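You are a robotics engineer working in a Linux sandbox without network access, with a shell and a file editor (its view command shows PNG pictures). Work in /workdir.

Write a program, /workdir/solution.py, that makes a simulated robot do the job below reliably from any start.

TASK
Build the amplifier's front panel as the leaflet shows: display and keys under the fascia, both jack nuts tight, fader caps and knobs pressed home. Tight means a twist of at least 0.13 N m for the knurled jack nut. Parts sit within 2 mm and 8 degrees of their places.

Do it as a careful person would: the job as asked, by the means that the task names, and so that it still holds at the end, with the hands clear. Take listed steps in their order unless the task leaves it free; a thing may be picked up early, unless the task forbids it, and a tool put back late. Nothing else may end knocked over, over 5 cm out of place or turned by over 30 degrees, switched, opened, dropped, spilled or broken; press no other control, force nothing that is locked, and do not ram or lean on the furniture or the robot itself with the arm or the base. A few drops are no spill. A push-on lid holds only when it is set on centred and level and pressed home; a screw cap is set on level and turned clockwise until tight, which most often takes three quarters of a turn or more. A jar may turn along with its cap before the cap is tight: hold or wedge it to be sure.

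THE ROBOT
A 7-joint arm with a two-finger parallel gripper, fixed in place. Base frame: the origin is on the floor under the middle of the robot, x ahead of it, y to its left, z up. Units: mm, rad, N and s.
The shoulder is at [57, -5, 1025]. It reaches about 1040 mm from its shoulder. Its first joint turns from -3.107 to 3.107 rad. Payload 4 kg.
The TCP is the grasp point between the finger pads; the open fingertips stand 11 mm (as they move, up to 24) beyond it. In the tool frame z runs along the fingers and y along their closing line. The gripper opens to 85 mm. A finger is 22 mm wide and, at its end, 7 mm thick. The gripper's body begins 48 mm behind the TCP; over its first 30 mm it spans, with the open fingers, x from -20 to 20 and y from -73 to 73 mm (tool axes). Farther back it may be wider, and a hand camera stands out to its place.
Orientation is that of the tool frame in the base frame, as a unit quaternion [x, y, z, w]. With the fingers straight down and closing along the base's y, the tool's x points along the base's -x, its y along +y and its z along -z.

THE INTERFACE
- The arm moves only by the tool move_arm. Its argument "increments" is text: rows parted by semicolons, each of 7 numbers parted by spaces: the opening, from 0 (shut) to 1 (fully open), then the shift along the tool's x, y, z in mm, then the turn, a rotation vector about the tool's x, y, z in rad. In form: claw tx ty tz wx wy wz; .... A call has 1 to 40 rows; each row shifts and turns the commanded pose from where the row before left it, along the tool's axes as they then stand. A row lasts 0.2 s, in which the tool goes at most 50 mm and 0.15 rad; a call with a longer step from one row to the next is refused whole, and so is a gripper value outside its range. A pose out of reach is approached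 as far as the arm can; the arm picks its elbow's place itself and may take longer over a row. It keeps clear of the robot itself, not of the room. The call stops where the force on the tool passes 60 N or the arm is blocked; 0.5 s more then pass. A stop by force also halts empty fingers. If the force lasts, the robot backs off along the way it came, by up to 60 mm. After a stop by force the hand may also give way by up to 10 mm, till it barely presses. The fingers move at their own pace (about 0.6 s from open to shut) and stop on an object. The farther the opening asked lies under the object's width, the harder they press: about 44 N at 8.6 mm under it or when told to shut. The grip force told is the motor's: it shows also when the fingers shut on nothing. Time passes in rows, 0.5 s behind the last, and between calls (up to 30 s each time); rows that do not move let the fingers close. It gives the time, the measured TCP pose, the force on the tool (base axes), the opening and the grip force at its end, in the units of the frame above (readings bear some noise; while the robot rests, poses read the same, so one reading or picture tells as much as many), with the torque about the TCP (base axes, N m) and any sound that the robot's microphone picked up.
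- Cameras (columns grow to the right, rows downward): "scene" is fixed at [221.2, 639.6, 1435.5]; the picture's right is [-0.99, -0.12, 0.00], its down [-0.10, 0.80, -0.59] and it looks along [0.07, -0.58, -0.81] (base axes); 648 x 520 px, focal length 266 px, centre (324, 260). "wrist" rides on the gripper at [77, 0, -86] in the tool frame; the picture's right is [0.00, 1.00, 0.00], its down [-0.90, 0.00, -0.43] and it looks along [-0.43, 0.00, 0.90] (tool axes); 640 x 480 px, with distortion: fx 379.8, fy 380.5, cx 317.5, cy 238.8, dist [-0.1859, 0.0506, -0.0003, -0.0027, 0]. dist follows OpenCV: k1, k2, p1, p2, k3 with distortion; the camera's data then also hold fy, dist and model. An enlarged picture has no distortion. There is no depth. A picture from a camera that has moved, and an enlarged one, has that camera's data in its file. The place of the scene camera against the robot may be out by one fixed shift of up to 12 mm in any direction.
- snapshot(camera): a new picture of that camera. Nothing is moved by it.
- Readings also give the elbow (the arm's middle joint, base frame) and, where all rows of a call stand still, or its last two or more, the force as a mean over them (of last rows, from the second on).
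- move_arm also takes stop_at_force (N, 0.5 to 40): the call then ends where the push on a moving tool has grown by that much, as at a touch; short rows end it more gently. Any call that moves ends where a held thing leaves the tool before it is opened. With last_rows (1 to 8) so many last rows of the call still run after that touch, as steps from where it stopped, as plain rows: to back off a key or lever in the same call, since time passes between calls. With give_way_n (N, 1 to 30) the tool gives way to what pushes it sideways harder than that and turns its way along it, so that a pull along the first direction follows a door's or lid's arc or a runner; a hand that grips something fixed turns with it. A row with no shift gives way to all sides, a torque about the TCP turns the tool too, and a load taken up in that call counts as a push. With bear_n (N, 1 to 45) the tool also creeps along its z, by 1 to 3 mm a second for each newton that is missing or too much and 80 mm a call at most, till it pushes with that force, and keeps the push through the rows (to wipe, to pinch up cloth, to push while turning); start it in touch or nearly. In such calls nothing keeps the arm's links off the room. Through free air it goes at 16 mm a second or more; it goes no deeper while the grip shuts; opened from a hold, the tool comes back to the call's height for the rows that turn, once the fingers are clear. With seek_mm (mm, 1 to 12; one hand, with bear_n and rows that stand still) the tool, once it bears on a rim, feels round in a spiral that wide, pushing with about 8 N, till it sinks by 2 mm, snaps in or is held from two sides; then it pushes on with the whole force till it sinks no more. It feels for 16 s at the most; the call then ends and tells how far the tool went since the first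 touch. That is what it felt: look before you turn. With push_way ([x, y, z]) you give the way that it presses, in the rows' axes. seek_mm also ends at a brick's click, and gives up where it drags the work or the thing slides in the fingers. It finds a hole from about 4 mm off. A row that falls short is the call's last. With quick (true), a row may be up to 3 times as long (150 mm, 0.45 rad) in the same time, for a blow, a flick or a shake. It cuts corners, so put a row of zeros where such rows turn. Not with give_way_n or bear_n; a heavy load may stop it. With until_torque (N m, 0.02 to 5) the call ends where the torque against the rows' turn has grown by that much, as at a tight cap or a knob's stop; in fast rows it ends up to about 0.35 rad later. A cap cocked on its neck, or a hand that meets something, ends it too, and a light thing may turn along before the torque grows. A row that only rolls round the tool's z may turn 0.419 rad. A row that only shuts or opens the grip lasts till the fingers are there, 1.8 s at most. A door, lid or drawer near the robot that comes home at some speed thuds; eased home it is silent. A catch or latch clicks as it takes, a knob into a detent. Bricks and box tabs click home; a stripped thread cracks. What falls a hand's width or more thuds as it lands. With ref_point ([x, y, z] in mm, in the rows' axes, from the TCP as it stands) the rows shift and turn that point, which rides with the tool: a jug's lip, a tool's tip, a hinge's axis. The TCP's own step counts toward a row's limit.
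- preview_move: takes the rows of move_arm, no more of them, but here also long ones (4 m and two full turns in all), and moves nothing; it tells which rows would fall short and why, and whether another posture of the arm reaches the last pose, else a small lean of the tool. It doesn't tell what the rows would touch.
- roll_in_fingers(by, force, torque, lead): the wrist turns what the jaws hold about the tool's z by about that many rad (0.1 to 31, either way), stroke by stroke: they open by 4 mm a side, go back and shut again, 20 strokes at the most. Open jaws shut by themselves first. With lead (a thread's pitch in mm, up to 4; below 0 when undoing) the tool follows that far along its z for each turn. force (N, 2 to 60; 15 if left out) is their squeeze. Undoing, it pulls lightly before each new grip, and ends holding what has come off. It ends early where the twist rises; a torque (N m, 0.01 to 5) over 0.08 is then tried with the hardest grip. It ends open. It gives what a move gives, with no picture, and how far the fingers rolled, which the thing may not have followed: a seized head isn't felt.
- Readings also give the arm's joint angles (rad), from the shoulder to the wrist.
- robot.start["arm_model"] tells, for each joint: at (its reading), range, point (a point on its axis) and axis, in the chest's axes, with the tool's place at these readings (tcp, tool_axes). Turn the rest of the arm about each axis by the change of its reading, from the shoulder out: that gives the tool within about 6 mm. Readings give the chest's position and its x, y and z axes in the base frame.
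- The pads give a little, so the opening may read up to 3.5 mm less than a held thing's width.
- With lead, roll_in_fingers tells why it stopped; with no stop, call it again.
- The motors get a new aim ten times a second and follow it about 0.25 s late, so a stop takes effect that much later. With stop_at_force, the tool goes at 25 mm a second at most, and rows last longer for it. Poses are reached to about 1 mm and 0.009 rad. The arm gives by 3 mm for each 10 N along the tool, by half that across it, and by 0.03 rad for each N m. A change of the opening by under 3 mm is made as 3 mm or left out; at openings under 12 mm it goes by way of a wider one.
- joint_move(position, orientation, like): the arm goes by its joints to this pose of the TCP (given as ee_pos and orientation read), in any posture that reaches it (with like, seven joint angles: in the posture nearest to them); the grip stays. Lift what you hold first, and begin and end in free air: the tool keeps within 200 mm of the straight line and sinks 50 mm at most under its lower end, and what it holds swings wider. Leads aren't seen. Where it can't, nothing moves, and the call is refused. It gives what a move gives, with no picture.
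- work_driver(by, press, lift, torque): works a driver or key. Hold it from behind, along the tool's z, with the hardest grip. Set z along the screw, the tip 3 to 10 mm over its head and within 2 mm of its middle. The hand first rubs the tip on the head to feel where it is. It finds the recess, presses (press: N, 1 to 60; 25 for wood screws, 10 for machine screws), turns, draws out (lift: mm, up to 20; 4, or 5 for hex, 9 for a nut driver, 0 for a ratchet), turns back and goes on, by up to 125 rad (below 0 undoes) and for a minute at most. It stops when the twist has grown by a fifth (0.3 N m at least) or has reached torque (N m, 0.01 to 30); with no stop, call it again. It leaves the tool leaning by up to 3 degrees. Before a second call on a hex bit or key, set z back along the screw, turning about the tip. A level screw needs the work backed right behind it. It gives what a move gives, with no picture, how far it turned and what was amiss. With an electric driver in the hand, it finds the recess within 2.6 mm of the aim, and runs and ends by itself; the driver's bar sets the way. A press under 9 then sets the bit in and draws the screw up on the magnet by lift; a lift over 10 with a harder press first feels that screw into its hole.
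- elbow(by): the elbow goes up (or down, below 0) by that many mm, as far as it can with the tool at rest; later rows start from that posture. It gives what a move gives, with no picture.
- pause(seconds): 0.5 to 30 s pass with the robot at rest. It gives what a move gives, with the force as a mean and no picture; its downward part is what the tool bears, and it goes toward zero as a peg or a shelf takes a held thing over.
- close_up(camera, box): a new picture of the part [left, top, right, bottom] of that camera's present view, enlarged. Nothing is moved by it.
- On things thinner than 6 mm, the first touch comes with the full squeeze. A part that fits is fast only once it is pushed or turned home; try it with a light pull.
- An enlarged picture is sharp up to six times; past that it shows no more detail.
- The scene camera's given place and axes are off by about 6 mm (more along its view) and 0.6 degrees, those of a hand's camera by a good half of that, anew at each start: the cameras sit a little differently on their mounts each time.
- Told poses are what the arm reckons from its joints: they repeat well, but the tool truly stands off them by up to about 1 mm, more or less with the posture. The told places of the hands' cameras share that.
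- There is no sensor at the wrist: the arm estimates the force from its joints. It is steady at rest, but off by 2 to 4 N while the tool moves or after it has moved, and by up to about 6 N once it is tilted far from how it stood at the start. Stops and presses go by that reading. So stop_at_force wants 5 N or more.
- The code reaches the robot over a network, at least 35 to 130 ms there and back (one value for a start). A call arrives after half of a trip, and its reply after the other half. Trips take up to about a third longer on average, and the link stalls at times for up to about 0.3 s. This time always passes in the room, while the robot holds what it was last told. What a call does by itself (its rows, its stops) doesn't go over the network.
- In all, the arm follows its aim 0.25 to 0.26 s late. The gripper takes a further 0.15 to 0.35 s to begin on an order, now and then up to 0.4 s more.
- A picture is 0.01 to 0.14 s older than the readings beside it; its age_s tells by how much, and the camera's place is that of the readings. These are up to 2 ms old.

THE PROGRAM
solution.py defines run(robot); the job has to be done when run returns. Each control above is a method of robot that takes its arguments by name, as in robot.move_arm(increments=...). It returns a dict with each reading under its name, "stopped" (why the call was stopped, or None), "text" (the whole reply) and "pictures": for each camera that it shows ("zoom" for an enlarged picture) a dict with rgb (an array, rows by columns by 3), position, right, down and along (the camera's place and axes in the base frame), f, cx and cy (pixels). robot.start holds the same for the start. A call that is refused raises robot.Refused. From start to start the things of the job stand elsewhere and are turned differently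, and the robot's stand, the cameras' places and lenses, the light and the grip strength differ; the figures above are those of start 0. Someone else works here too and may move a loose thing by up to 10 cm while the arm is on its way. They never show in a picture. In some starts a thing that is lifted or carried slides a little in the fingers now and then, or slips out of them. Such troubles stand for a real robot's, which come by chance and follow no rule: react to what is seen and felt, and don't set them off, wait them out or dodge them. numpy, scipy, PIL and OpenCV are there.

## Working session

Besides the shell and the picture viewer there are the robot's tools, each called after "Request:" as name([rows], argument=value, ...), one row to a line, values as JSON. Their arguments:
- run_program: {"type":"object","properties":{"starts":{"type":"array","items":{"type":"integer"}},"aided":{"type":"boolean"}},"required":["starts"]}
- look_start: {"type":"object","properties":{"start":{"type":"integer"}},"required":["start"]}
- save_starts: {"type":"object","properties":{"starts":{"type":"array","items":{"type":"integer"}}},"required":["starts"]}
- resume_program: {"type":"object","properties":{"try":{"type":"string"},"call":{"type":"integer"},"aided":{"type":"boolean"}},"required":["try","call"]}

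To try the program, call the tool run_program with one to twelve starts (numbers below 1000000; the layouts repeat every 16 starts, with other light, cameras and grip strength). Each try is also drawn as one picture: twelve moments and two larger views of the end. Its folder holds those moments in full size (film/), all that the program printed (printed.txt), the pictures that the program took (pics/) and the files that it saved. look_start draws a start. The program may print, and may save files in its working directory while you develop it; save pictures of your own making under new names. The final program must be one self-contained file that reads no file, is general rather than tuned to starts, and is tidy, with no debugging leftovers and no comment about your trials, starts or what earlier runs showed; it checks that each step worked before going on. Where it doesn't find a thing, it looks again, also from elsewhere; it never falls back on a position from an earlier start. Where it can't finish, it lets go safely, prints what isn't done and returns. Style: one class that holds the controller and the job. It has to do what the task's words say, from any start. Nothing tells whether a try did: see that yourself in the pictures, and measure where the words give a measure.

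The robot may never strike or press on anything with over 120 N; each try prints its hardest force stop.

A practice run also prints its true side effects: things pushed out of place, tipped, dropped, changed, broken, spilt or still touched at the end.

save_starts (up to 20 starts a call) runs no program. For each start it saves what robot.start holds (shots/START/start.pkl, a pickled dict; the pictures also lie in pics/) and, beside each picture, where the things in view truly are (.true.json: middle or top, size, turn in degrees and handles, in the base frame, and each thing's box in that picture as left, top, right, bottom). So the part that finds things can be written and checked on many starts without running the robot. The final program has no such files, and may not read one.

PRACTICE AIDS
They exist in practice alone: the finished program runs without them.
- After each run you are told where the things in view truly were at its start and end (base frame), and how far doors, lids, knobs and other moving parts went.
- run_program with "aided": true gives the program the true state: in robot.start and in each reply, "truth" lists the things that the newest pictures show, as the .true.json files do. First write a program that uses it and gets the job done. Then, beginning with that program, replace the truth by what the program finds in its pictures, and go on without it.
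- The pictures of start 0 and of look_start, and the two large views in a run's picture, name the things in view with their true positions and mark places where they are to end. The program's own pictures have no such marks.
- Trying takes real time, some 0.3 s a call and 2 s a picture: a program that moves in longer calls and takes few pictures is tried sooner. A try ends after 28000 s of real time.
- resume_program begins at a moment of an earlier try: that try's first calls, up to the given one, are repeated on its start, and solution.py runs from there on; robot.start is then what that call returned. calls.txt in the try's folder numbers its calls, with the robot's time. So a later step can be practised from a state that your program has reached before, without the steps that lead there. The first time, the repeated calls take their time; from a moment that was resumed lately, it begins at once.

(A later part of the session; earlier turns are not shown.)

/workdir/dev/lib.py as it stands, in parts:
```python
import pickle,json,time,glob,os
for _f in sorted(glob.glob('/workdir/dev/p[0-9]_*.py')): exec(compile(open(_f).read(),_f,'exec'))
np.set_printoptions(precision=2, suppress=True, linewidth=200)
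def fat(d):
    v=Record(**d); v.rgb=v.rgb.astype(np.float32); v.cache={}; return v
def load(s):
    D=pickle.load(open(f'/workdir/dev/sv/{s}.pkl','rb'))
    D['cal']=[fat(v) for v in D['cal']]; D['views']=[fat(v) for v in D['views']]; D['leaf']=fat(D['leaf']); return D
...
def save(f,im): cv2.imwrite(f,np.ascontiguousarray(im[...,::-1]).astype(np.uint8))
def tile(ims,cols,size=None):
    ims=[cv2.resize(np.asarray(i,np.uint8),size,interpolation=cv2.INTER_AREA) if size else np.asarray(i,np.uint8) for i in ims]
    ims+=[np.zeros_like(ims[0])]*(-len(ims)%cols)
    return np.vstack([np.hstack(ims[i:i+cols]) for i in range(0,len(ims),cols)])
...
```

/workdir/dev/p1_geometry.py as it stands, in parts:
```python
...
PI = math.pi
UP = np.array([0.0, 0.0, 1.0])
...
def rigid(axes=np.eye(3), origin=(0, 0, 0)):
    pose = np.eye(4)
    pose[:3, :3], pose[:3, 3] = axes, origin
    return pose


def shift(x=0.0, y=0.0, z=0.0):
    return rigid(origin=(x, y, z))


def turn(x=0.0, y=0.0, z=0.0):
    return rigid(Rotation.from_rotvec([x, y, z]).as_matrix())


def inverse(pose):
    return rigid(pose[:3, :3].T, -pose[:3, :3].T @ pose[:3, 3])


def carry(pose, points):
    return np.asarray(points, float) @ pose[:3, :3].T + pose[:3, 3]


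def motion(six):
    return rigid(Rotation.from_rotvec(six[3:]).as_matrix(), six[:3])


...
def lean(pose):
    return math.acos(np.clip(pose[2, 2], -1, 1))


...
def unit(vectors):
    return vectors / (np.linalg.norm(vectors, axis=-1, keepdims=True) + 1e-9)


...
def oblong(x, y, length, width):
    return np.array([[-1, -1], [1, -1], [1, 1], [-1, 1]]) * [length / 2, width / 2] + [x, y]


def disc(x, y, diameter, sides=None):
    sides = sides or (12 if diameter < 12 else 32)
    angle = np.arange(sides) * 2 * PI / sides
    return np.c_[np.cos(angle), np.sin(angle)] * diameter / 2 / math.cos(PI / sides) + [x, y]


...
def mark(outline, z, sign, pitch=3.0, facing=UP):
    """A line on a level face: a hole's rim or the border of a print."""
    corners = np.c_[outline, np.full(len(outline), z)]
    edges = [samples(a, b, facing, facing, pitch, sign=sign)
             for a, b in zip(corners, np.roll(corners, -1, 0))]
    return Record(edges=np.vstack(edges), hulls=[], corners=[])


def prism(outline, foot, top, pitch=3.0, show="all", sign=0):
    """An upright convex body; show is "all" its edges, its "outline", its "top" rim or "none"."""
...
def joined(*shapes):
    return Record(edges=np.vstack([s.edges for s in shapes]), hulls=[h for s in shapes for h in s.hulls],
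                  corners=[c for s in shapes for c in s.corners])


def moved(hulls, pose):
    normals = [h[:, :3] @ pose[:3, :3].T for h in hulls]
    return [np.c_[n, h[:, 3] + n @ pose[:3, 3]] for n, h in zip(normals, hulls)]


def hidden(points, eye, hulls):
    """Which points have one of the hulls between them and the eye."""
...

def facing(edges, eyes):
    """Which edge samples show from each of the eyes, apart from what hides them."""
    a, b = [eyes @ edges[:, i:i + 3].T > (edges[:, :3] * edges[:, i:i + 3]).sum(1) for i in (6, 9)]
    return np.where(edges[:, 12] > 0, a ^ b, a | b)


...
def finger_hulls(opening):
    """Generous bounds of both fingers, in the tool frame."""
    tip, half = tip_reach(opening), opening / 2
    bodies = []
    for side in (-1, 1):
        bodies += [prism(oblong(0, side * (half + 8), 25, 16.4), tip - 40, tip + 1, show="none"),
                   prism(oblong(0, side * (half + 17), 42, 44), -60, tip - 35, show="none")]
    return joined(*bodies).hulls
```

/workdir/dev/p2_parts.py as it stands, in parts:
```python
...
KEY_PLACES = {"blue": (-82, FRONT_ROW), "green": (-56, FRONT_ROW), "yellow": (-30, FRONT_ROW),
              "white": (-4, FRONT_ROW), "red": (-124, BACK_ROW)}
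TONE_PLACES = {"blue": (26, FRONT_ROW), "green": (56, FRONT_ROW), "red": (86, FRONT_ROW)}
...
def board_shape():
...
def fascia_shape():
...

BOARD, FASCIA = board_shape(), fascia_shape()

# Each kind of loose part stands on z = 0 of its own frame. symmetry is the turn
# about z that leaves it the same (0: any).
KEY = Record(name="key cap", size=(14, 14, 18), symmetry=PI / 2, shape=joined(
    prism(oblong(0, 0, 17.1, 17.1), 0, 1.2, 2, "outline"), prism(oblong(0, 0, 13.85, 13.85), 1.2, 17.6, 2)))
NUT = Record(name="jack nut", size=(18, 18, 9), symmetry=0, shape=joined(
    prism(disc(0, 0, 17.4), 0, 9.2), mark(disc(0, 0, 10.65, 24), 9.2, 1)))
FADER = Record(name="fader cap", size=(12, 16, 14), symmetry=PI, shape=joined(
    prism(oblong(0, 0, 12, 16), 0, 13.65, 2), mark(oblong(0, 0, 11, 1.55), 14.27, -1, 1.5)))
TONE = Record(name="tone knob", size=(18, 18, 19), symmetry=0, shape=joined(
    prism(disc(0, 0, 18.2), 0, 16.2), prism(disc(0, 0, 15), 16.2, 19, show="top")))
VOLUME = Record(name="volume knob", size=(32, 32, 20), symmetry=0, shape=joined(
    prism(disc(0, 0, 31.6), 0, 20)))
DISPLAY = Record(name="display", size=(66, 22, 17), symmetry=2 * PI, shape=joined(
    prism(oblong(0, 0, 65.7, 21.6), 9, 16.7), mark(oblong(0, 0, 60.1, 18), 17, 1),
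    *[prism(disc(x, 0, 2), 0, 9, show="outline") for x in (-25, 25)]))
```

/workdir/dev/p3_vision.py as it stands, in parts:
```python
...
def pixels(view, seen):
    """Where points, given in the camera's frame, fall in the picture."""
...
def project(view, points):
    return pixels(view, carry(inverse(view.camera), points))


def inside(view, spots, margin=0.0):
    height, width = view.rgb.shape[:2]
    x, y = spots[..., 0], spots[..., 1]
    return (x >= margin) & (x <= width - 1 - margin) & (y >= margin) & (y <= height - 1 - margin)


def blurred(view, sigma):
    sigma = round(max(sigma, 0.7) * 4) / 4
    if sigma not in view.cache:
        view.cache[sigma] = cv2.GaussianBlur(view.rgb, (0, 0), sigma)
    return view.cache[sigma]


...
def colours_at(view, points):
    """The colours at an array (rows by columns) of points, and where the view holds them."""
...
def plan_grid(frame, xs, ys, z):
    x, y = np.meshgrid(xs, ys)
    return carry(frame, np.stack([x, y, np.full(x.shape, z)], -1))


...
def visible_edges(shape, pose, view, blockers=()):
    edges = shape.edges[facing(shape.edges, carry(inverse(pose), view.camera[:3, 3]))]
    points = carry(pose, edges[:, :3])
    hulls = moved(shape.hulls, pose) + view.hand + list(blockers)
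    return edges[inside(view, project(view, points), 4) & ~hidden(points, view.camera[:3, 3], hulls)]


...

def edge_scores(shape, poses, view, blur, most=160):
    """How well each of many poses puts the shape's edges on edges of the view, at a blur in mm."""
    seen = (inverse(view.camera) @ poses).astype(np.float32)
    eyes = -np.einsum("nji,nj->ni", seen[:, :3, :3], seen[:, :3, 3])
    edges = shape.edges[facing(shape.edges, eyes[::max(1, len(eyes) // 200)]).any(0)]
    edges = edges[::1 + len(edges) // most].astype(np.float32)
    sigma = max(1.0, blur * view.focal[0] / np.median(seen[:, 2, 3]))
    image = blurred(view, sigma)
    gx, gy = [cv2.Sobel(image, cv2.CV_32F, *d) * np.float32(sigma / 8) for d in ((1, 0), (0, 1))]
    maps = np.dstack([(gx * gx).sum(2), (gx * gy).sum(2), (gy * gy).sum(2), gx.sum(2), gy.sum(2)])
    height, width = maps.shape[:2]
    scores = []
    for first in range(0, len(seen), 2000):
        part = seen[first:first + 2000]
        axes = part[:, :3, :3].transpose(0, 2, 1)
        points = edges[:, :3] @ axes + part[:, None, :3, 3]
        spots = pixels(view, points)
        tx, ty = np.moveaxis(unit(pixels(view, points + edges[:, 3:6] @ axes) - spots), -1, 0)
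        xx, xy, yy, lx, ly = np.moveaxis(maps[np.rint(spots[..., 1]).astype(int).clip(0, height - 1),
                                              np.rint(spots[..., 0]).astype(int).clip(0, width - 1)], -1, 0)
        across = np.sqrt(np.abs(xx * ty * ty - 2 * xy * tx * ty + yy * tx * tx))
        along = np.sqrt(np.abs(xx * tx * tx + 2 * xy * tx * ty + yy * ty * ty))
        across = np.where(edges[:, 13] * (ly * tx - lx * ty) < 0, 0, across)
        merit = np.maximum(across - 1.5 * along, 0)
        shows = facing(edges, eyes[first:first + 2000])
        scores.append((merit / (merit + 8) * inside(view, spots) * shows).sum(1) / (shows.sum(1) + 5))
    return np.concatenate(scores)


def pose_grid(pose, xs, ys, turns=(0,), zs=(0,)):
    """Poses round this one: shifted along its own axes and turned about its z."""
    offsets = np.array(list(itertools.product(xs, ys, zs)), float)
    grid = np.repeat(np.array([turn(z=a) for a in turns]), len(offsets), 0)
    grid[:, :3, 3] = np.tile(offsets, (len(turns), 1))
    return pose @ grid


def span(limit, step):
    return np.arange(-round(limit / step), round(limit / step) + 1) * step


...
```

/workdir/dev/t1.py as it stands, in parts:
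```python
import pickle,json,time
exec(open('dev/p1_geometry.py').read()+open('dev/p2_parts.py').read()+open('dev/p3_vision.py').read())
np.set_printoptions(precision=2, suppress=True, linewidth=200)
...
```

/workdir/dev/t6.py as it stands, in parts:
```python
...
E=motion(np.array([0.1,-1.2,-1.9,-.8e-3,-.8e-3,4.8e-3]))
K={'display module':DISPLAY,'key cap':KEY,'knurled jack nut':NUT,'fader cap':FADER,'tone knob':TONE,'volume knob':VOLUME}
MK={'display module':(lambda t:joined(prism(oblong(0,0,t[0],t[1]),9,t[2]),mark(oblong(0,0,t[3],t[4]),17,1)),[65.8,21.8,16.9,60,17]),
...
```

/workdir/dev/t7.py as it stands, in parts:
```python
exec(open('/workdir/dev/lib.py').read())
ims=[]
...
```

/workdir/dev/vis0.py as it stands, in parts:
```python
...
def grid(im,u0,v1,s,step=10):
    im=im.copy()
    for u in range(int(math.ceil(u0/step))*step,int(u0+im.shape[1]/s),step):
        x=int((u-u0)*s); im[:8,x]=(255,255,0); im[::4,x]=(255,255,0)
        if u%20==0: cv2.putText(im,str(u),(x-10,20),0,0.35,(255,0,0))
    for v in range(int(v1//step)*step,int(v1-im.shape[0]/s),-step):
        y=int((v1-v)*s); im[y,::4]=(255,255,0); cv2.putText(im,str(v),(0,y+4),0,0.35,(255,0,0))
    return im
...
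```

View /tmp/a.png

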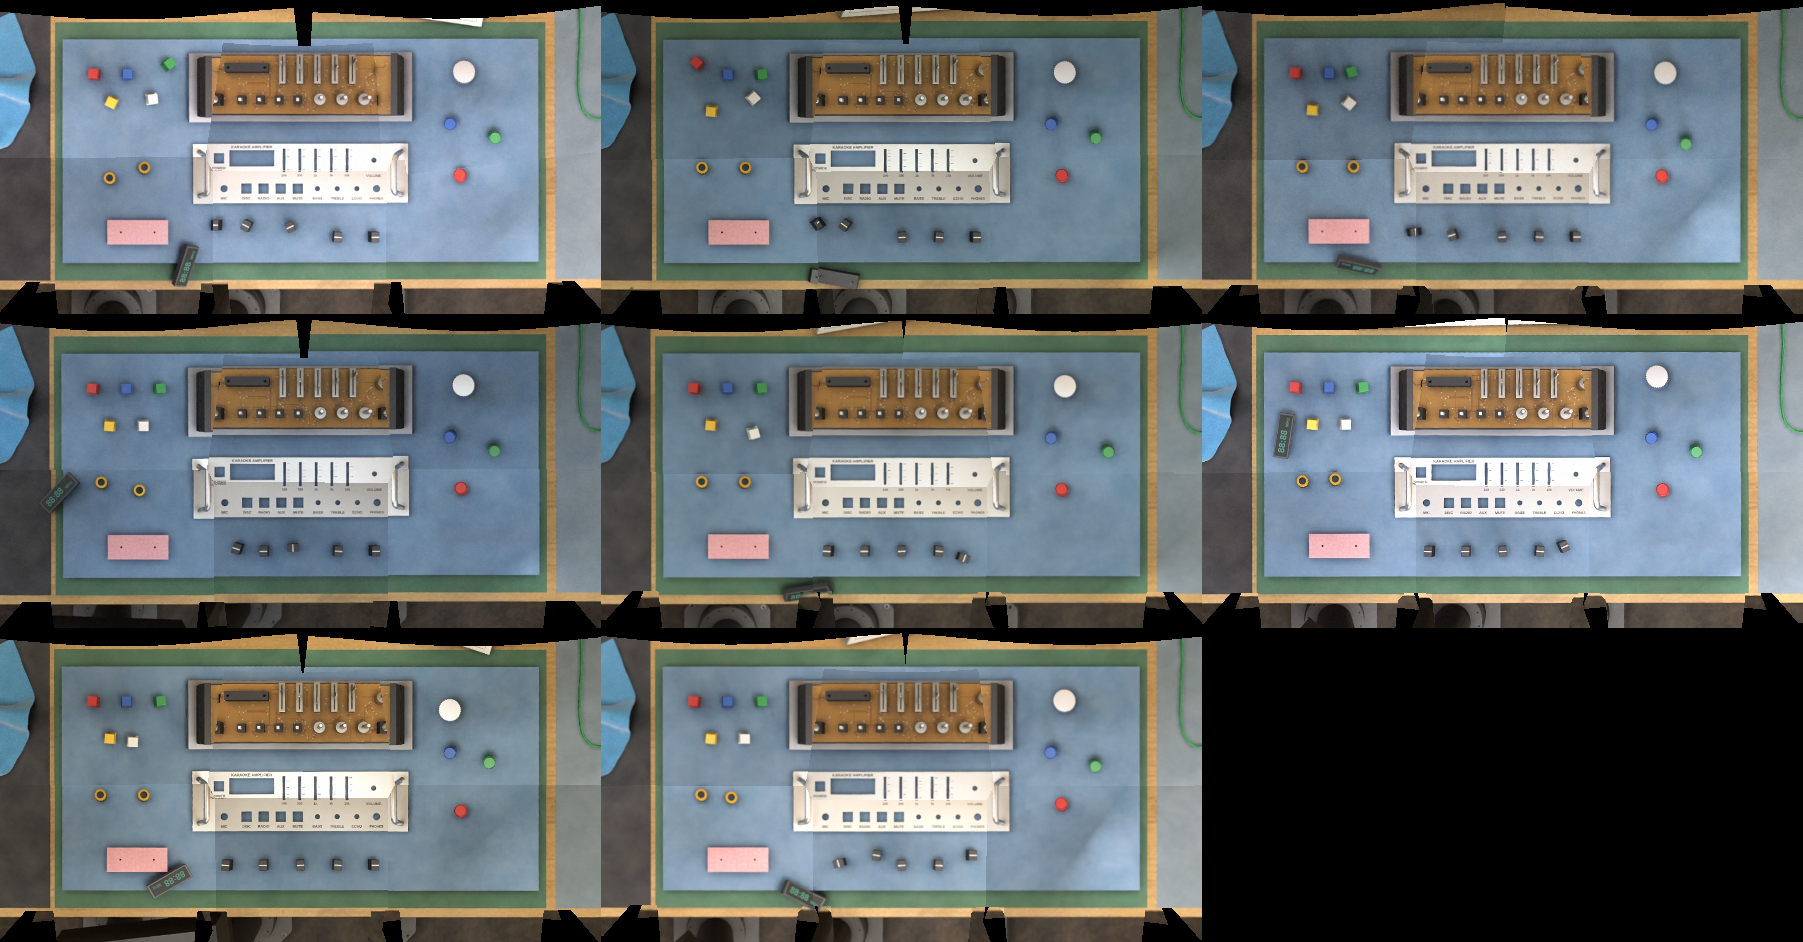

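```bash
cd /workdir; cat > dev/t8.py <<'E'
exec(open('/workdir/dev/lib.py').read())
K={'display module':DISPLAY,'key cap':KEY,'knurled jack nut':NUT,'fader cap':FADER,'tone knob':TONE,'volume knob':VOLUME}
def body_colour(shape,pose,view):
    mask=np.zeros(view.rgb.shape[:2],np.uint8)
    pts=np.vstack(shape.corners); mid=pts.mean(0)
    cv2.fillConvexPoly(mask,cv2.convexHull(project(view,carry(pose,mid+(pts-mid)*.8)).astype(np.int32)),1)
    return view.rgb[mask>0]
rows=[]
for s in (9,16,17,18,20,21,22,23):
    D=load(s); P=D['panel']; seen=[]
    for t in D['truth']:
        if t['name'] not in K or t['centre'] in seen: continue
        seen.append(t['centre']); k=K[t['name']]
        Q=shift(*t['centre'][:2],t['foot_top_z'][0])@turn(z=math.radians(t.get('yaw',0)))
        for v in D['views']:
            c,ok=colours_at(v,np.array([[t['centre']]],float))
            if not ok[0,0] or not inside(v,project(v,t['centre']),25): continue
            px=body_colour(k.shape,Q,v)
            b=(v.rgb[...,2]>v.rgb[...,0]*1.1)&(v.rgb[...,2]>v.rgb[...,1])&(v.rgb.sum(2)>150)
            mat=np.median(v.rgb[b],0)
            rows.append((k.name,s,px.mean(0),mat,carry(inverse(P),t['centre'])))
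import matplotlib; matplotlib.use('Agg'); import matplotlib.pyplot as plt
fig,ax=plt.subplots(1,2,figsize=(16,7))
mk={'key cap':'s','jack nut':'*','fader cap':'^','tone knob':'o','volume knob':'D','display':'x'}
for n,s,c,m,p in rows:
    f=np.log((c+10)/(m+10))
    ax[0].plot(f[0]-f[1],f[2]-f[1],mk[n],color=np.clip(c/255,0,1),mec='k',mew=.3)
    ax[1].plot(f[0]-f[2],f.mean(),mk[n],color=np.clip(c/255,0,1),mec='k',mew=.3)
ax[0].grid();ax[1].grid();plt.tight_layout();plt.savefig('/tmp/a.png',dpi=80)
print(np.array([r[3] for r in rows[::40]]))
E
python dev/t8.py
```

```text
Traceback (most recent call last):
  File "/workdir/dev/t8.py", line 22, in <module>
    import matplotlib; matplotlib.use('Agg'); import matplotlib.pyplot as plt
    ^^^^^^^^^^^^^^^^^
ModuleNotFoundError: No module named 'matplotlib'
```

```bash
cd /workdir; python - <<'E'
s=open('dev/t8.py').read()
i=s.index('import matplotlib')
s=s[:i]+'''
im=np.full((700,1400,3),255,np.uint8)
for n,s,c,m,p in rows:
    f=np.log((c+10)/(m+10))
    for ox,a,b in ((350,f[0]-f[1],f[2]-f[1]),(1050,f[0]-f[2],f.mean())):
        cv2.putText(im,n[0],(int(ox+a*200-4),int(350-b*200+4)),0,.45,tuple(int(x*.85) for x in c),1,cv2.LINE_AA)
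for ox in (350,1050):
    for g in np.arange(-1.5,1.6,.5):
        cv2.line(im,(int(ox+g*200),0),(int(ox+g*200),700),(220,220,220) if g else (100,100,100)); cv2.line(im,(ox-350,int(350+g*200)),(ox+350,int(350+g*200)),(220,220,220) if g else (100,100,100))
save('/tmp/a.png',im)
print(np.array([r[3] for r in rows[::40]]))
'''
open('dev/t8.py','w').write(s)
E
python dev/t8.py
```

```text
[[150. 174. 204.]
 [ 87. 110. 127.]
 [116. 138. 158.]
 [100. 124. 149.]
 [112. 135. 153.]
 [135. 167. 202.]
 [122. 146. 164.]]
```

View /tmp/a.png

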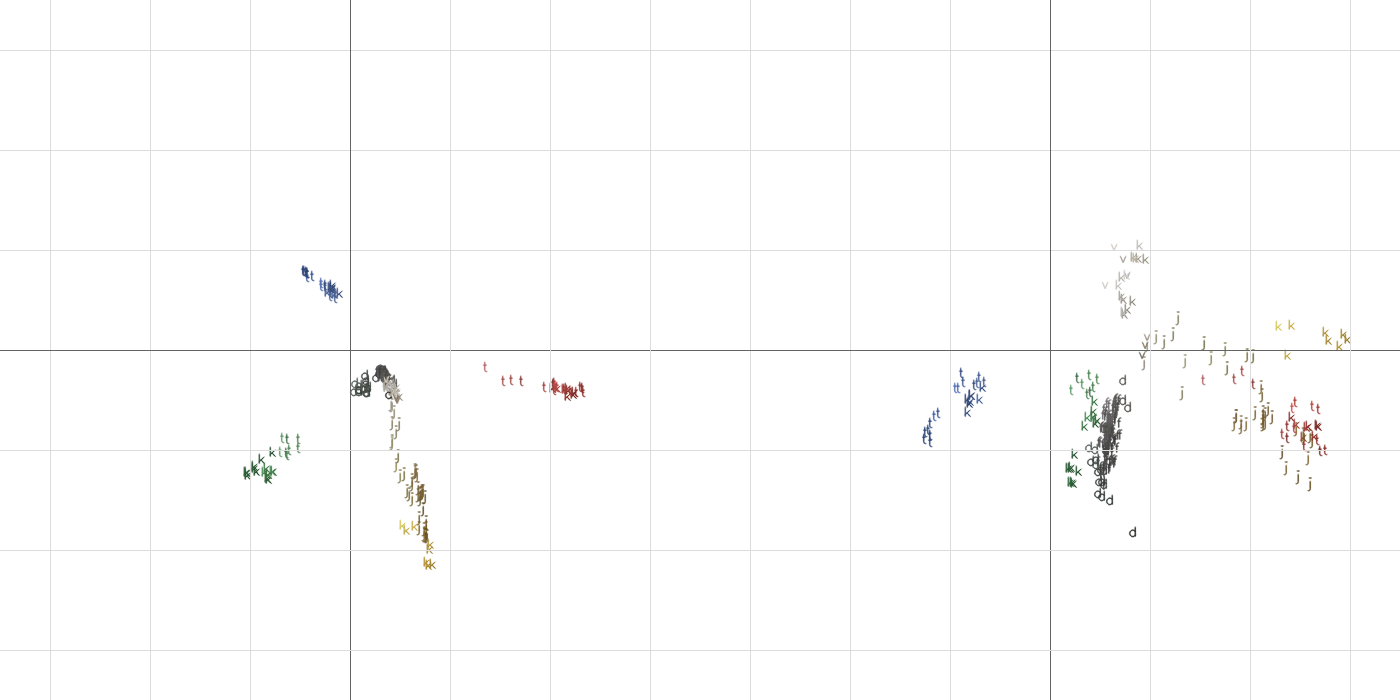

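```bash
cd /workdir; python - <<'E'
s=open('dev/p2_parts.py').read()
i=s.index('# Each kind of loose part')
s=s[:i]+'''JOB_BOARD = prism(oblong(0, -95, 716, 336), -9, 0, show="none")
FOAM = prism(oblong(-243, -218, 90, 36), 0, 10, show="none")
BENCH_TOP = -9.0

# Log ratios to the job board's blue: red over green, blue over green, and brightness.
COLOURS = {"red": (1.0, -0.18, -0.35), "green": (-0.4, -0.55, -0.4), "blue": (-0.15, 0.33, -0.25),
           "yellow": (0.35, -0.95, 0.05), "brass": (0.3, -0.6, -0.15), "white": (0.2, -0.2, 0.35),
           "silver": (0.2, -0.22, 0.2), "black": (0.12, -0.14, -0.5)}


def underside(outline):
    return mark(outline[::-1], 0, -1, 1.5, -UP)


# Each kind of loose part stands on z = 0 of its own frame. symmetry is the turn about z
# that leaves it the same (0: any); rests are the turns that lay it on its other faces.
ON_SIDE, ON_END, ON_HEAD = (PI / 2, 0, 0), (0, PI / 2, 0), (PI, 0, 0)
KEY = Record(
    name="key cap", size=(14, 14, 18), symmetry=PI / 2, colours=list(KEY_PLACES), rests=[(1.66, 0, 0), ON_HEAD],
    shape=joined(prism(oblong(0, 0, 17.1, 17.1), 0, 1.2, 2, "outline"),
                 prism(oblong(0, 0, 13.85, 13.85), 1.2, 17.6, 2), underside(oblong(0, 0, 5, 5))))
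NUT = Record(
    name="jack nut", size=(18, 18, 9), symmetry=0, colours=["brass"], rests=[ON_SIDE],
    shape=joined(prism(disc(0, 0, 17.4), 0, 9.2), mark(disc(0, 0, 10.65, 24), 9.2, 1),
                 underside(disc(0, 0, 10.65, 24))))
FADER = Record(
    name="fader cap", size=(12, 16, 14), symmetry=PI, colours=["black"], rests=[ON_SIDE, ON_END, ON_HEAD],
    shape=joined(prism(oblong(0, 0, 12, 16), 0, 13.65, 2), mark(oblong(0, 0, 11, 1.55), 14.27, -1, 1.5)))
TONE = Record(
    name="tone knob", size=(18, 18, 19), symmetry=0, colours=list(TONE_PLACES), rests=[ON_SIDE, ON_HEAD],
    shape=joined(prism(disc(0, 0, 18.2), 0, 16.2), prism(disc(0, 0, 15), 16.2, 19, show="top"),
                 underside(disc(0, 0, 7))))
VOLUME = Record(
    name="volume knob", size=(32, 32, 20), symmetry=0, colours=["silver"], rests=[ON_SIDE, ON_HEAD],
    shape=joined(prism(disc(0, 0, 31.6), 0, 20), underside(disc(0, 0, 7))))
DISPLAY = Record(
    name="display", size=(66, 22, 17), symmetry=2 * PI, colours=["black"], rests=[(0.7, 0, 0), ON_SIDE, ON_HEAD],
    shape=joined(prism(oblong(0, 0, 65.7, 21.6), 9, 16.7), mark(oblong(0, 0, 60.1, 18), 17, 1),
                 *[prism(disc(x, 0, 2), 0, 9, show="outline") for x in (-25, 25)]))
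KINDS = (KEY, NUT, FADER, TONE, VOLUME, DISPLAY)
'''
s=s.replace('''BOARD, FASCIA = board_shape(), fascia_shape()

''','''BOARD, FASCIA = board_shape(), fascia_shape()
''')
open('dev/p2_parts.py','w').write(s)
E
cat > dev/p3b_find.py <<'E'


def ground_at(x, y):
    """The height of what lies under a place of the panel frame."""
    for body in (FOAM, JOB_BOARD):
        low, high = body.corners[0].min(0), body.corners[0].max(0)
        if low[0] < x < high[0] and low[1] < y < high[1]:
            return high[2]
    return BENCH_TOP


def resting(kind, rest):
    """The part's pose when it is turned by rest and lies centred on the plane z = 0."""
    corners = carry(turn(*rest), np.vstack(kind.shape.corners))
    x, y, _ = (corners.min(0) + corners.max(0)) / 2
    return shift(-x, -y, -corners[:, 2].min()) @ turn(*rest)


def middle_of(thing):
    return carry(thing.pose, (0, 0, thing.kind.size[2] / 2))


def board_blue(view):
    red, green, blue = np.moveaxis(view.rgb[::4, ::4], -1, 0)
    pixels_of_board = view.rgb[::4, ::4][(blue > 1.1 * red) & (blue > green) & (green > 45)]
    return np.median(pixels_of_board, 0) if len(pixels_of_board) > 200 else np.array([115.0, 138.0, 160.0])


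def colour_match(kind, pose, view, reference):
    """The likeliest of the kind's colours for a part at this pose, and how well it matches."""
    corners = kind.shape.corners[0] if kind is DISPLAY else np.vstack(kind.shape.corners)
    outline = project(view, carry(pose, 0.8 * corners + 0.2 * corners.mean(0))).astype(np.int32)
    mask = cv2.fillConvexPoly(np.zeros(view.rgb.shape[:2], np.uint8), cv2.convexHull(outline), 1)
    red, green, blue = np.log((np.array(cv2.mean(view.rgb, mask)[:3]) + 10) / (reference + 10))
    seen = np.array([red - green, blue - green, (red + green + blue) / 3])
    gaps = {name: np.linalg.norm((seen - COLOURS[name]) * [1, 1, 0.6]) for name in kind.colours}
    name = min(gaps, key=gaps.get)
    return name, math.exp(-(gaps[name] / 0.45) ** 4)


def odd_spots(view, panel, covers):
    """Places on the bench that differ from their surroundings; covers are the hulls of known things."""
    cell = 2.0
    xs, ys = span(420, cell), span(230, cell) - 100
    points = plan_grid(panel, xs, ys, 6)
    rgb, clear = colours_at(view, points)
    clear[clear] = ~hidden(points[clear], view.camera[:3, 3], covers)
    rgb[~clear] = board_blue(view)
    oddness = np.inf
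    for axis in (0, 1):
        padded = np.pad(np.moveaxis(rgb, axis, 0), ((40, 40), (0, 0), (0, 0)), "reflect")
        usual = np.sort([padded[k:k + rgb.shape[axis]] for k in range(0, 81, 8)], 0)[5]
        oddness = np.minimum(oddness, np.abs(np.log((rgb + 20) / (np.moveaxis(usual, 0, axis) + 20))).max(2))
    oddness = cv2.GaussianBlur(np.minimum(oddness, 0.45) * clear, (0, 0), 2.2)
    spots = []
    while oddness.max() > 0.17 and len(spots) < 40:
        row, column = np.unravel_index(oddness.argmax(), oddness.shape)
        spots.append((xs[column], ys[row]))
        cv2.circle(oddness, (int(column), int(row)), 7, 0, -1)
    return spots


def best_lying(kind, rest, spot, view, panel):
    """The best match, near a spot, of a part that lies in one of its ways."""
    long = kind is DISPLAY
    limit, step = (18, 3) if long else (12, 2) if kind is VOLUME else (8, 2)
    period = PI if long else 2 * PI if rest[0] % PI or rest[1] else kind.symmetry
    base = panel @ shift(*spot, ground_at(*spot))
    lying = resting(kind, rest)
    turns = np.arange(0, period or 0.1, PI / (20 if long else 10))
    poses = pose_grid(base, span(limit, step), span(limit, step), turns)
    base = poses[edge_scores(kind.shape, poses @ lying, view, 0.6 * step, 48).argmax()]
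    poses = pose_grid(base, span(step, step / 3), span(step, step / 3), span(0.16, 0.053) if period else (0,)) @ lying
    scores = edge_scores(kind.shape, poses, view, 0.6)
    return poses[scores.argmax()], scores.max()


def things_in(view, panel, covers):
    """The loose parts that a wide view shows."""
    reference = board_blue(view)
    guesses = []
    for spot in odd_spots(view, panel, covers):
        for kind in KINDS:
            upright = panel @ shift(*spot, ground_at(*spot))
            if colour_match(kind, upright, view, reference)[1] < 0.02:
                continue
            for rest in [(0, 0, 0)] + kind.rests:
                pose, score = best_lying(kind, rest, spot, view, panel)
                colour, match = colour_match(kind, pose, view, reference)
                merit = score * match * (0.85 if any(rest) and kind is not DISPLAY else 1)
                guesses.append(Record(kind=kind, colour=colour, pose=pose, merit=merit))
                if merit > 0.5:
                    break
    things = []
    for guess in sorted(guesses, key=lambda g: -g.merit):
        if guess.merit > 0.15 and not any(overlap(guess, thing) for thing in things):
            things.append(guess)
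    return things


def overlap(a, b):
    return any(np.all(np.abs(carry(inverse(p.pose), middle_of(q)) - [0, 0, p.kind.size[2] / 2])
                      < np.array(p.kind.size) / 2 + 5) for p, q in ((a, b), (b, a)))
E
sed -i "s#p\[0-9\]_\*.py#p[0-9]*_*.py#" dev/lib.py
cat > dev/t9.py <<'E'
exec(open('/workdir/dev/lib.py').read())
import sys
N={'display module':'display','knurled jack nut':'jack nut'}
for s in map(int,sys.argv[1:]):
    D=load(s); P=D['panel']; ims=[]
    f=[t for t in D['truth'] if t['name']=='fascia plate'][0]
    F=shift(*f['centre'][:2],749)@turn(z=math.radians(f['yaw']))
    covers=moved(prism(oblong(0,0,340,108),0,40).hulls,P)+moved(prism(oblong(-243,-218,94,40),0,11).hulls,P)+moved(prism(oblong(0,0,326,94),0,8).hulls,F)+moved(FASCIA.hulls,F)
    for v in D['views']:
        t0=time.time(); T=things_in(v,P,covers); out=[]
        for t in T:
            m=middle_of(t); c=min(D['truth'],key=lambda q:np.linalg.norm(m-q['centre']))
            d=np.linalg.norm(m-c['centre']); good=N.get(c['name'],c['name'])==t.kind.name and d<5
            out.append(f"{'' if good else '**'}{t.colour[:3]}-{t.kind.name[:3]}{'' if lean(t.pose)<.1 else '/%d'%(lean(t.pose)*57.3)}:{t.merit:.2f}"+('' if good else f'({d:.0f})'))
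        print(s,len(odd_spots(v,P,covers)),f'{time.time()-t0:.1f}s',' '.join(out))
E
python dev/t9.py 21 16 17
```

```text
Still running in the background as job /tmp/bash_jobs.1000/51654142c7cd (pid 2116).
```

```bash
cd /workdir; cat /tmp/bash_jobs.1000/51654142c7cd/stdout /tmp/bash_jobs.1000/51654142c7cd/stderr; kill -- -$(cat /tmp/bash_jobs.1000/51654142c7cd/pid); cat > dev/t10.py <<'E'
exec(open('/workdir/dev/t9.py').read().split("for s in map")[0])
D=load(21); P=D['panel']
f=[t for t in D['truth'] if t['name']=='fascia plate'][0]
F=shift(*f['centre'][:2],749)@turn(z=math.radians(f['yaw']))
covers=moved(prism(oblong(0,0,340,108),0,40).hulls,P)+moved(prism(oblong(-243,-218,94,40),0,11).hulls,P)+moved(prism(oblong(0,0,326,94),0,8).hulls,F)+moved(FASCIA.hulls,F)
ims=[]
for v in D['views']:
    t=time.time(); sp=odd_spots(v,P,covers); print(len(sp),time.time()-t)
    im=v.rgb.astype(np.uint8)
    for p in project(v,carry(P,[(x,y,6) for x,y in sp])): cv2.circle(im,(int(p[0]),int(p[1])),4,(255,0,255),-1)
    ims.append(im)
save('/tmp/a.png',tile(ims,3))
for k in KINDS:
  for r in [(0,0,0)]+k.rests:
    t=time.time(); best_lying(k,r,sp[0],v,P); print(k.name,r,round(time.time()-t,3))
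E
timeout 100 python dev/t10.py
```

```text
40 0.3331019878387451
20 0.25089192390441895
25 0.2920093536376953
40 0.3767890930175781
40 0.27689504623413086
34 0.26090002059936523
key cap (0, 0, 0) 0.091
key cap (1.66, 0, 0) 0.093
key cap (3.141592653589793, 0, 0) 0.085
jack nut (0, 0, 0) 0.071
jack nut (1.5707963267948966, 0, 0) 0.094
fader cap (0, 0, 0) 0.101
fader cap (1.5707963267948966, 0, 0) 0.109
fader cap (0, 1.5707963267948966, 0) 0.108
fader cap (3.141592653589793, 0, 0) 0.097
tone knob (0, 0, 0) 0.089
tone knob (1.5707963267948966, 0, 0) 0.097
tone knob (3.141592653589793, 0, 0) 0.073
volume knob (0, 0, 0) 0.072
volume knob (1.5707963267948966, 0, 0) 0.116
volume knob (3.141592653589793, 0, 0) 0.083
display (0, 0, 0) 0.125
display (0.7, 0, 0) 0.118
display (1.5707963267948966, 0, 0) 0.109
display (3.141592653589793, 0, 0) 0.109
```

View /tmp/a.png

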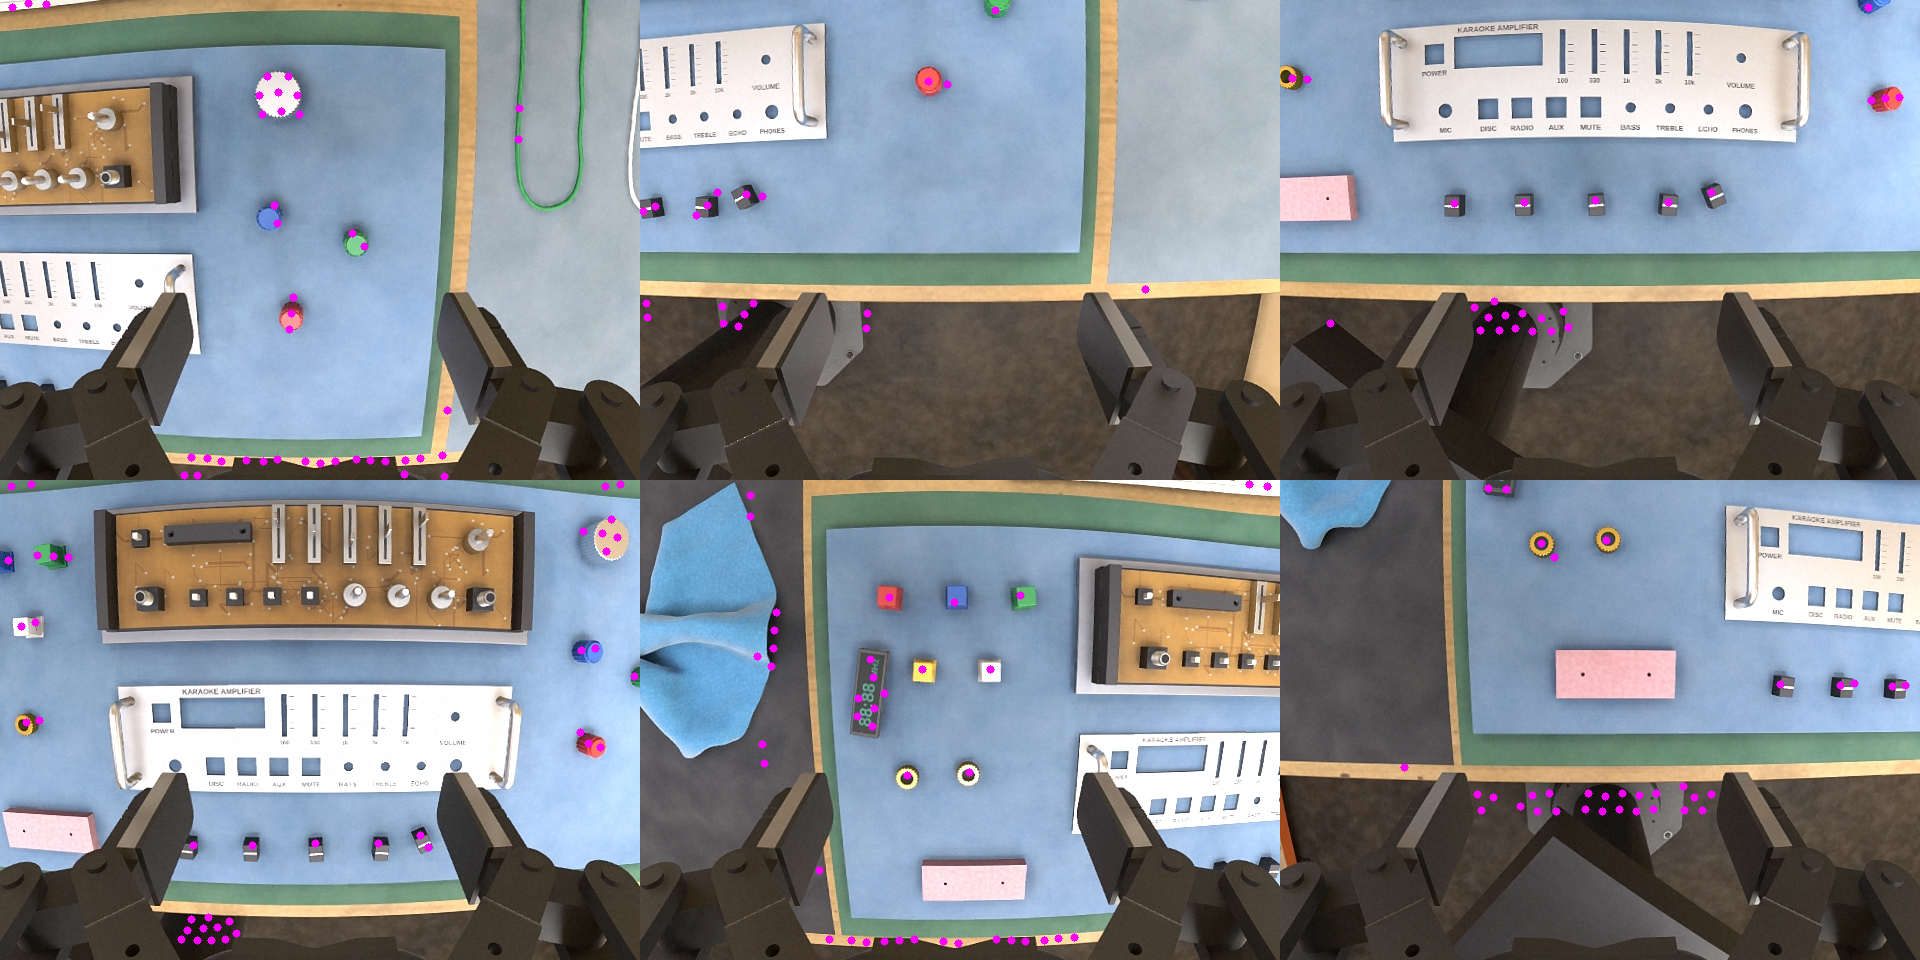

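```bash
cd /workdir; python - <<'E'
s=open('dev/p3_vision.py').read()
i=s.index('def edge_scores'); j=s.index('def span(')
s=s[:i]+'''def slope_maps(view, sigma):
    key = ("slopes", round(max(sigma, 1.0) * 2) / 2)
    if key not in view.cache:
        image = blurred(view, key[1])
        gx, gy = [cv2.Sobel(image, cv2.CV_32F, *d) * np.float32(key[1] / 8) for d in ((1, 0), (0, 1))]
        maps = [(gx * gx).sum(2), (gx * gy).sum(2), (gy * gy).sum(2), gx.sum(2), gy.sum(2)]
        view.cache[key] = [np.pad(m, 1).ravel() for m in maps]
    return view.cache[key]


def edge_scores(shape, pose, shifts, view, blur, most, blockers):
    """How well the shape's edges lie on edges of the view, for each small shift of a pose."""
    seen = inverse(view.camera) @ pose
    if blockers is None:
        edges = shape.edges[facing(shape.edges, inverse(seen)[:3, 3])]
    else:
        edges = visible_edges(shape, pose, view, blockers)
    edges = edges[::1 + len(edges) // most]
    points = carry(seen, edges[:, :3])
    probes = [np.zeros(3), *view.camera[:3, :3], edges[:, 3:6] @ seen[:3, :3].T]
    spots, *others = pixels(view, np.array([points + probe for probe in probes]))
    slopes = np.array(others) - spots
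    height, width = view.rgb.shape[:2]
    column, row = [np.clip(spots[:, k] + 1.5 + shifts @ slopes[:3, :, k], 0, limit + 1).astype(np.int32)
                   for k, limit in enumerate((width, height))]
    cells = row * (width + 2) + column
    xx, xy, yy, lx, ly = [m.take(cells) for m in slope_maps(view, blur * view.focal[0] / max(seen[2, 3], 60))]
    tx, ty = unit(slopes[3]).T.astype(np.float32)
    across = np.abs(xx * (ty * ty) - xy * (2 * tx * ty) + yy * (tx * tx))
    merit = np.maximum(np.sqrt(across) - 1.5 * np.sqrt(np.abs(xx + yy - across)), 0)
    merit *= edges[:, 13].astype(np.float32) * (ly * tx - lx * ty) >= 0
    return (merit / (merit + 8)).sum(1) / (len(edges) + 4)


def search(shape, poses, shifts, views, blur, most=160, blockers=None):
    """The best of the poses, each tried with all the shifts, at a blur in mm."""
    scores = np.array([np.mean([edge_scores(shape, pose, shifts, view, blur, most, blockers) for view in views], 0)
                       for pose in poses])
    best, offset = np.unravel_index(scores.argmax(), scores.shape)
    return Record(pose=shift(*shifts[offset]) @ poses[best], score=float(scores.max()))


def grid(limit, step, heights=(0,)):
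    """Shifts in a level square, at some heights."""
    return np.array(list(itertools.product(span(limit, step), span(limit, step), heights)), float)


def spun(pose, turns, centre=(0, 0, 0)):
    """The pose turned by each of the angles about an upright line through a point of its own."""
    pivot = shift(*carry(pose, centre))
    return [pivot @ turn(z=angle) @ inverse(pivot) @ pose for angle in turns]


'''+s[j:]
s=s.replace('''def facing''','''def facing''')
open('dev/p3_vision.py','w').write(s)

s=open('dev/p1_geometry.py').read()
s=s.replace('''def facing(edges, eyes):
    """Which edge samples show from each of the eyes, apart from what hides them."""
    a, b = [eyes @ edges[:, i:i + 3].T > (edges[:, :3] * edges[:, i:i + 3]).sum(1) for i in (6, 9)]''','''def facing(edges, eye):
    """Which edge samples show from the eye, apart from what hides them."""
    a, b = [((eye - edges[:, :3]) * edges[:, i:i + 3]).sum(1) > 0 for i in (6, 9)]''')
s=s.replace('''def turn(x=0.0, y=0.0, z=0.0):
    return rigid(Rotation.from_rotvec([x, y, z]).as_matrix())''','''def turn(x=0.0, y=0.0, z=0.0):
    return rigid(cv2.Rodrigues(np.array([x, y, z], float))[0])''')
s=s.replace("return rigid(Rotation.from_rotvec(six[3:]).as_matrix(), six[:3])","return shift(*six[:3]) @ turn(*six[3:])")
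s=s.replace('''    bodies = []
    for side in (-1, 1):
        bodies += [prism(oblong(0, side * (half + 8)''','''    bodies = [prism(oblong(0, 0, 76, 110), -90, -56, show="none")]
    for side in (-1, 1):
        bodies += [prism(oblong(0, side * (half + 8)''')
open('dev/p1_geometry.py','w').write(s)

s=open('dev/p3b_find.py').read()
s=s.replace("xs, ys = span(420, cell), span(230, cell) - 100","xs, ys = span(410, cell), span(200, cell) - 102")
i=s.index('def best_lying'); j=s.index('def overlap')
s=s[:i]+'''def best_lying(kind, rest, spot, view, panel):
    """The best match, near a spot, of a part that lies in one of its ways."""
    long = kind is DISPLAY
    limit, step = (27, 3) if long else (14, 2) if kind is VOLUME else (10, 2)
    period = PI if long else 2 * PI if rest[0] % PI or rest[1] else kind.symmetry
    centre = (0, 0, kind.size[2] / 2)
    pose = panel @ shift(*spot, ground_at(*spot)) @ resting(kind, rest)
    turns = np.arange(0, period or 0.1, PI / (20 if long else 10))
    pose = search(kind.shape, spun(pose, turns, centre), grid(limit, step), [view], 0.6 * step, 60).pose
    turns = span(0.16, 0.053) if period else [0]
    return search(kind.shape, spun(pose, turns, centre), grid(step, step / 3), [view], 0.6)


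def things_in(view, panel, covers):
    """The loose parts that a wide view shows."""
    reference = board_blue(view)
    spots = odd_spots(view, panel, covers)
    guesses, things = [], []
    for toppled in (False, True):
        for spot in spots:
            upright = panel @ shift(*spot, ground_at(*spot))
            if any(thing.merit > 0.45 and within(thing, carry(upright, 6 * UP), 10) for thing in things):
                continue
            for kind in KINDS:
                if colour_match(kind, upright @ shift(z=5), view, reference)[1] < 0.02:
                    continue
                for rest in kind.rests if toppled else [(0, 0, 0)]:
                    found = best_lying(kind, rest, spot, view, panel)
                    colour, match = colour_match(kind, found.pose, view, reference)
                    merit = found.score * match * (0.85 if toppled and kind is not DISPLAY else 1)
                    guesses.append(Record(kind=kind, colour=colour, pose=found.pose, merit=merit))
            things = []
            for guess in sorted(guesses, key=lambda g: -g.merit):
                if guess.merit > 0.15 and not any(overlap(guess, thing) for thing in things):
                    things.append(guess)
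    return things


def within(thing, point, margin):
    half = np.array(thing.kind.size) / 2
    return np.all(np.abs(carry(inverse(thing.pose), point) - half[2] * UP) < half + margin)


def overlap(a, b):
    return within(a, middle_of(b), 5) or within(b, middle_of(a), 5)
'''
open('dev/p3b_find.py','w').write(s)
s=open('dev/lib.py').read()
s=s.replace("v.cache={}; return v","v.cache={}\n    if v.hand and 'width' not in d: v.hand=moved(finger_hulls(85),v.tool)\n    return v")
open('dev/lib.py','w').write(s)
E
timeout 500 python -u dev/t9.py 21 16 17
```

```text
21 18 1.3s sil-vol:0.77 gre-ton:0.55 red-ton:0.48 blu-ton:0.47 **bla-dis/90:0.42(168) **bla-dis/40:0.31(148) **bla-dis:0.27(109)
21 10 0.9s bla-fad:0.68 red-ton:0.67 bla-fad:0.67 bla-fad:0.66 gre-ton/180:0.31 **blu-ton:0.23(15)
21 11 1.8s red-ton:0.69 bla-fad:0.62 bla-fad:0.58 bla-fad:0.58 bla-fad:0.57 bla-fad:0.57 bra-jac:0.39 **blu-key:0.29(4) **bla-dis:0.19(41) **bla-dis:0.18(41) **bla-dis:0.17(41) **bla-dis:0.17(40)
21 39 4.4s red-ton:0.70 bla-fad:0.65 bla-fad:0.62 bla-fad:0.62 blu-ton:0.60 bla-fad:0.59 sil-vol:0.56 whi-key:0.54 gre-key:0.48 **bra-jac/90:0.47(7) bla-fad:0.45 **blu-ton:0.34(15) **bla-dis:0.28(39) **bla-dis:0.27(37) **bla-dis:0.27(39) **blu-ton:0.24(19) **bla-dis:0.22(29) gre-ton/90:0.21 **bla-dis:0.17(64) **whi-key/95:0.16(34) **bla-dis/90:0.16(53) **whi-key:0.16(24)
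21 30 4.1s bra-jac:0.79 yel-key:0.64 whi-key:0.62 bra-jac:0.61 red-key:0.52 blu-key:0.52 bla-dis:0.46 gre-key:0.43 **whi-key/95:0.41(55) **bla-dis/90:0.32(38) **bla-dis/180:0.28(111) **bla-dis/40:0.24(84) **bla-dis/180:0.23(26) **bla-dis/180:0.22(64) **bla-dis/180:0.22(51) **blu-key:0.17(100) **bla-fad:0.17(97)
21 10 1.5s bra-jac:0.78 bra-jac:0.77 bla-fad:0.71 bla-fad:0.70 bla-fad:0.69 **bla-fad/90:0.24(23) **blu-ton:0.23(17) **bla-dis/90:0.20(58)
16 19 3.2s sil-vol:0.78 red-ton:0.63 gre-ton:0.48 **whi-key/95:0.40(211) blu-ton:0.38 **bla-dis/90:0.36(175) **bla-dis/40:0.30(146) **bla-dis:0.21(174) **bra-jac/90:0.20(170)
16 9 1.6s bla-fad:0.64 red-ton:0.62 bla-fad:0.60 bla-fad:0.42 gre-ton/180:0.28 **bla-dis/180:0.26(231) **bla-dis/40:0.23(180) **bra-jac/90:0.19(203) **whi-key:0.18(218) **bla-dis:0.17(41) **bla-dis:0.16(41)
16 21 2.1s red-ton:0.62 bla-fad:0.57 bla-fad:0.56 bla-fad:0.53 bla-fad:0.48 bla-fad:0.47 **bra-jac/90:0.47(6) bla-dis/180:0.46 **whi-key/95:0.28(78) **bla-dis/40:0.27(24) **blu-key:0.24(4) **bla-dis/90:0.24(96) **bla-dis:0.20(25) **bla-dis:0.20(41) **bla-fad:0.19(20) **bla-dis/180:0.18(56) **bla-dis:0.17(40) **bla-dis:0.15(40)
16 40 5.4s red-ton:0.66 bla-fad:0.59 bla-fad:0.58 bla-fad:0.56 bla-dis/180:0.52 blu-ton:0.50 **bra-jac/90:0.48(6) bla-fad:0.47 gre-key:0.45 whi-key:0.43 sil-vol:0.37 **whi-key/95:0.28(35) **blu-ton:0.28(15) **bla-dis:0.27(50) **bla-dis:0.23(37) **bla-dis:0.21(31) **whi-key:0.18(41) **blu-ton:0.17(21) **sil-vol:0.17(18) **bla-dis/90:0.15(49) **bla-dis:0.15(64) **bla-fad/180:0.15(20)
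16 28 5.9s bra-jac:0.78 bra-jac:0.77 whi-key:0.58 yel-key:0.55 red-key:0.46 blu-key:0.42 **whi-key/95:0.40(42) gre-key:0.36 **bla-dis/180:0.33(6) **bla-dis/90:0.31(38) **bla-dis:0.27(69) **bla-dis:0.26(153) **bla-dis/40:0.23(91) **bla-fad/90:0.23(104) **bla-dis/90:0.21(82) **whi-key/95:0.21(118) **whi-key/95:0.19(143) **bla-dis:0.18(80)
16 18 1.6s bra-jac:0.73 bra-jac:0.73 bla-fad:0.62 bla-fad:0.61 bla-fad:0.58 bla-dis/180:0.46 **bla-fad:0.30(19) **bla-fad:0.27(23) **blu-ton:0.19(16) **bla-dis:0.16(24)
17 23 2.1s sil-vol:0.79 red-ton:0.60 gre-ton:0.47 blu-ton:0.45 **bla-dis/90:0.36(181) **bla-dis/180:0.29(128) **bla-dis/40:0.24(148) **whi-key/95:0.18(119)
17 8 0.8s red-ton:0.66 bla-fad:0.60 bla-fad:0.59 bla-fad:0.58 gre-ton:0.39 **blu-ton:0.20(15) **bla-dis:0.16(40) **bla-dis:0.16(42)
17 26 3.7s red-ton:0.62 bla-fad:0.52 bla-fad:0.52 bla-fad:0.50 bra-jac:0.49 bla-fad:0.45 bla-fad:0.43 **bla-dis/180:0.35(9) **bla-fad/180:0.35(24) **bla-fad/180:0.34(32) **blu-key:0.26(4) **bla-dis/180:0.24(61) **bla-fad/90:0.20(20) gre-ton/90:0.18 **bla-dis/90:0.18(35) **bla-fad/90:0.17(27) **bla-dis:0.16(41) **bla-dis:0.15(35) **blu-ton/90:0.15(16)
17 40 4.1s red-ton:0.63 bla-fad:0.53 bla-fad:0.53 bla-fad:0.50 blu-ton:0.48 sil-vol:0.46 bra-jac:0.46 whi-key:0.42 gre-key:0.42 gre-ton:0.37 **blu-ton:0.32(14) **bla-dis:0.25(37) **bla-dis/90:0.22(54) **gre-ton/90:0.17(15) **bla-dis:0.16(67) **bla-dis:0.16(65) blu-key:0.16
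17 28 4.1s bra-jac:0.75 bra-jac:0.68 whi-key:0.60 yel-key:0.57 red-key:0.43 blu-key:0.40 **bla-dis/40:0.36(72) gre-key:0.33 **whi-key/95:0.26(64) **bla-dis:0.25(153) **bla-fad/180:0.24(105) **bla-dis/90:0.22(71) **bla-fad/90:0.21(99) **bla-dis:0.19(80) **bla-dis/40:0.18(116) **bla-dis:0.18(100) **bla-fad:0.17(111) **whi-key/95:0.17(127)
17 18 2.3s bra-jac:0.71 bra-jac:0.70 bla-fad:0.60 bla-fad:0.56 bla-fad:0.50 **bla-dis/180:0.32(23) **bla-dis/180:0.31(7) **bla-dis/180:0.25(54)
```

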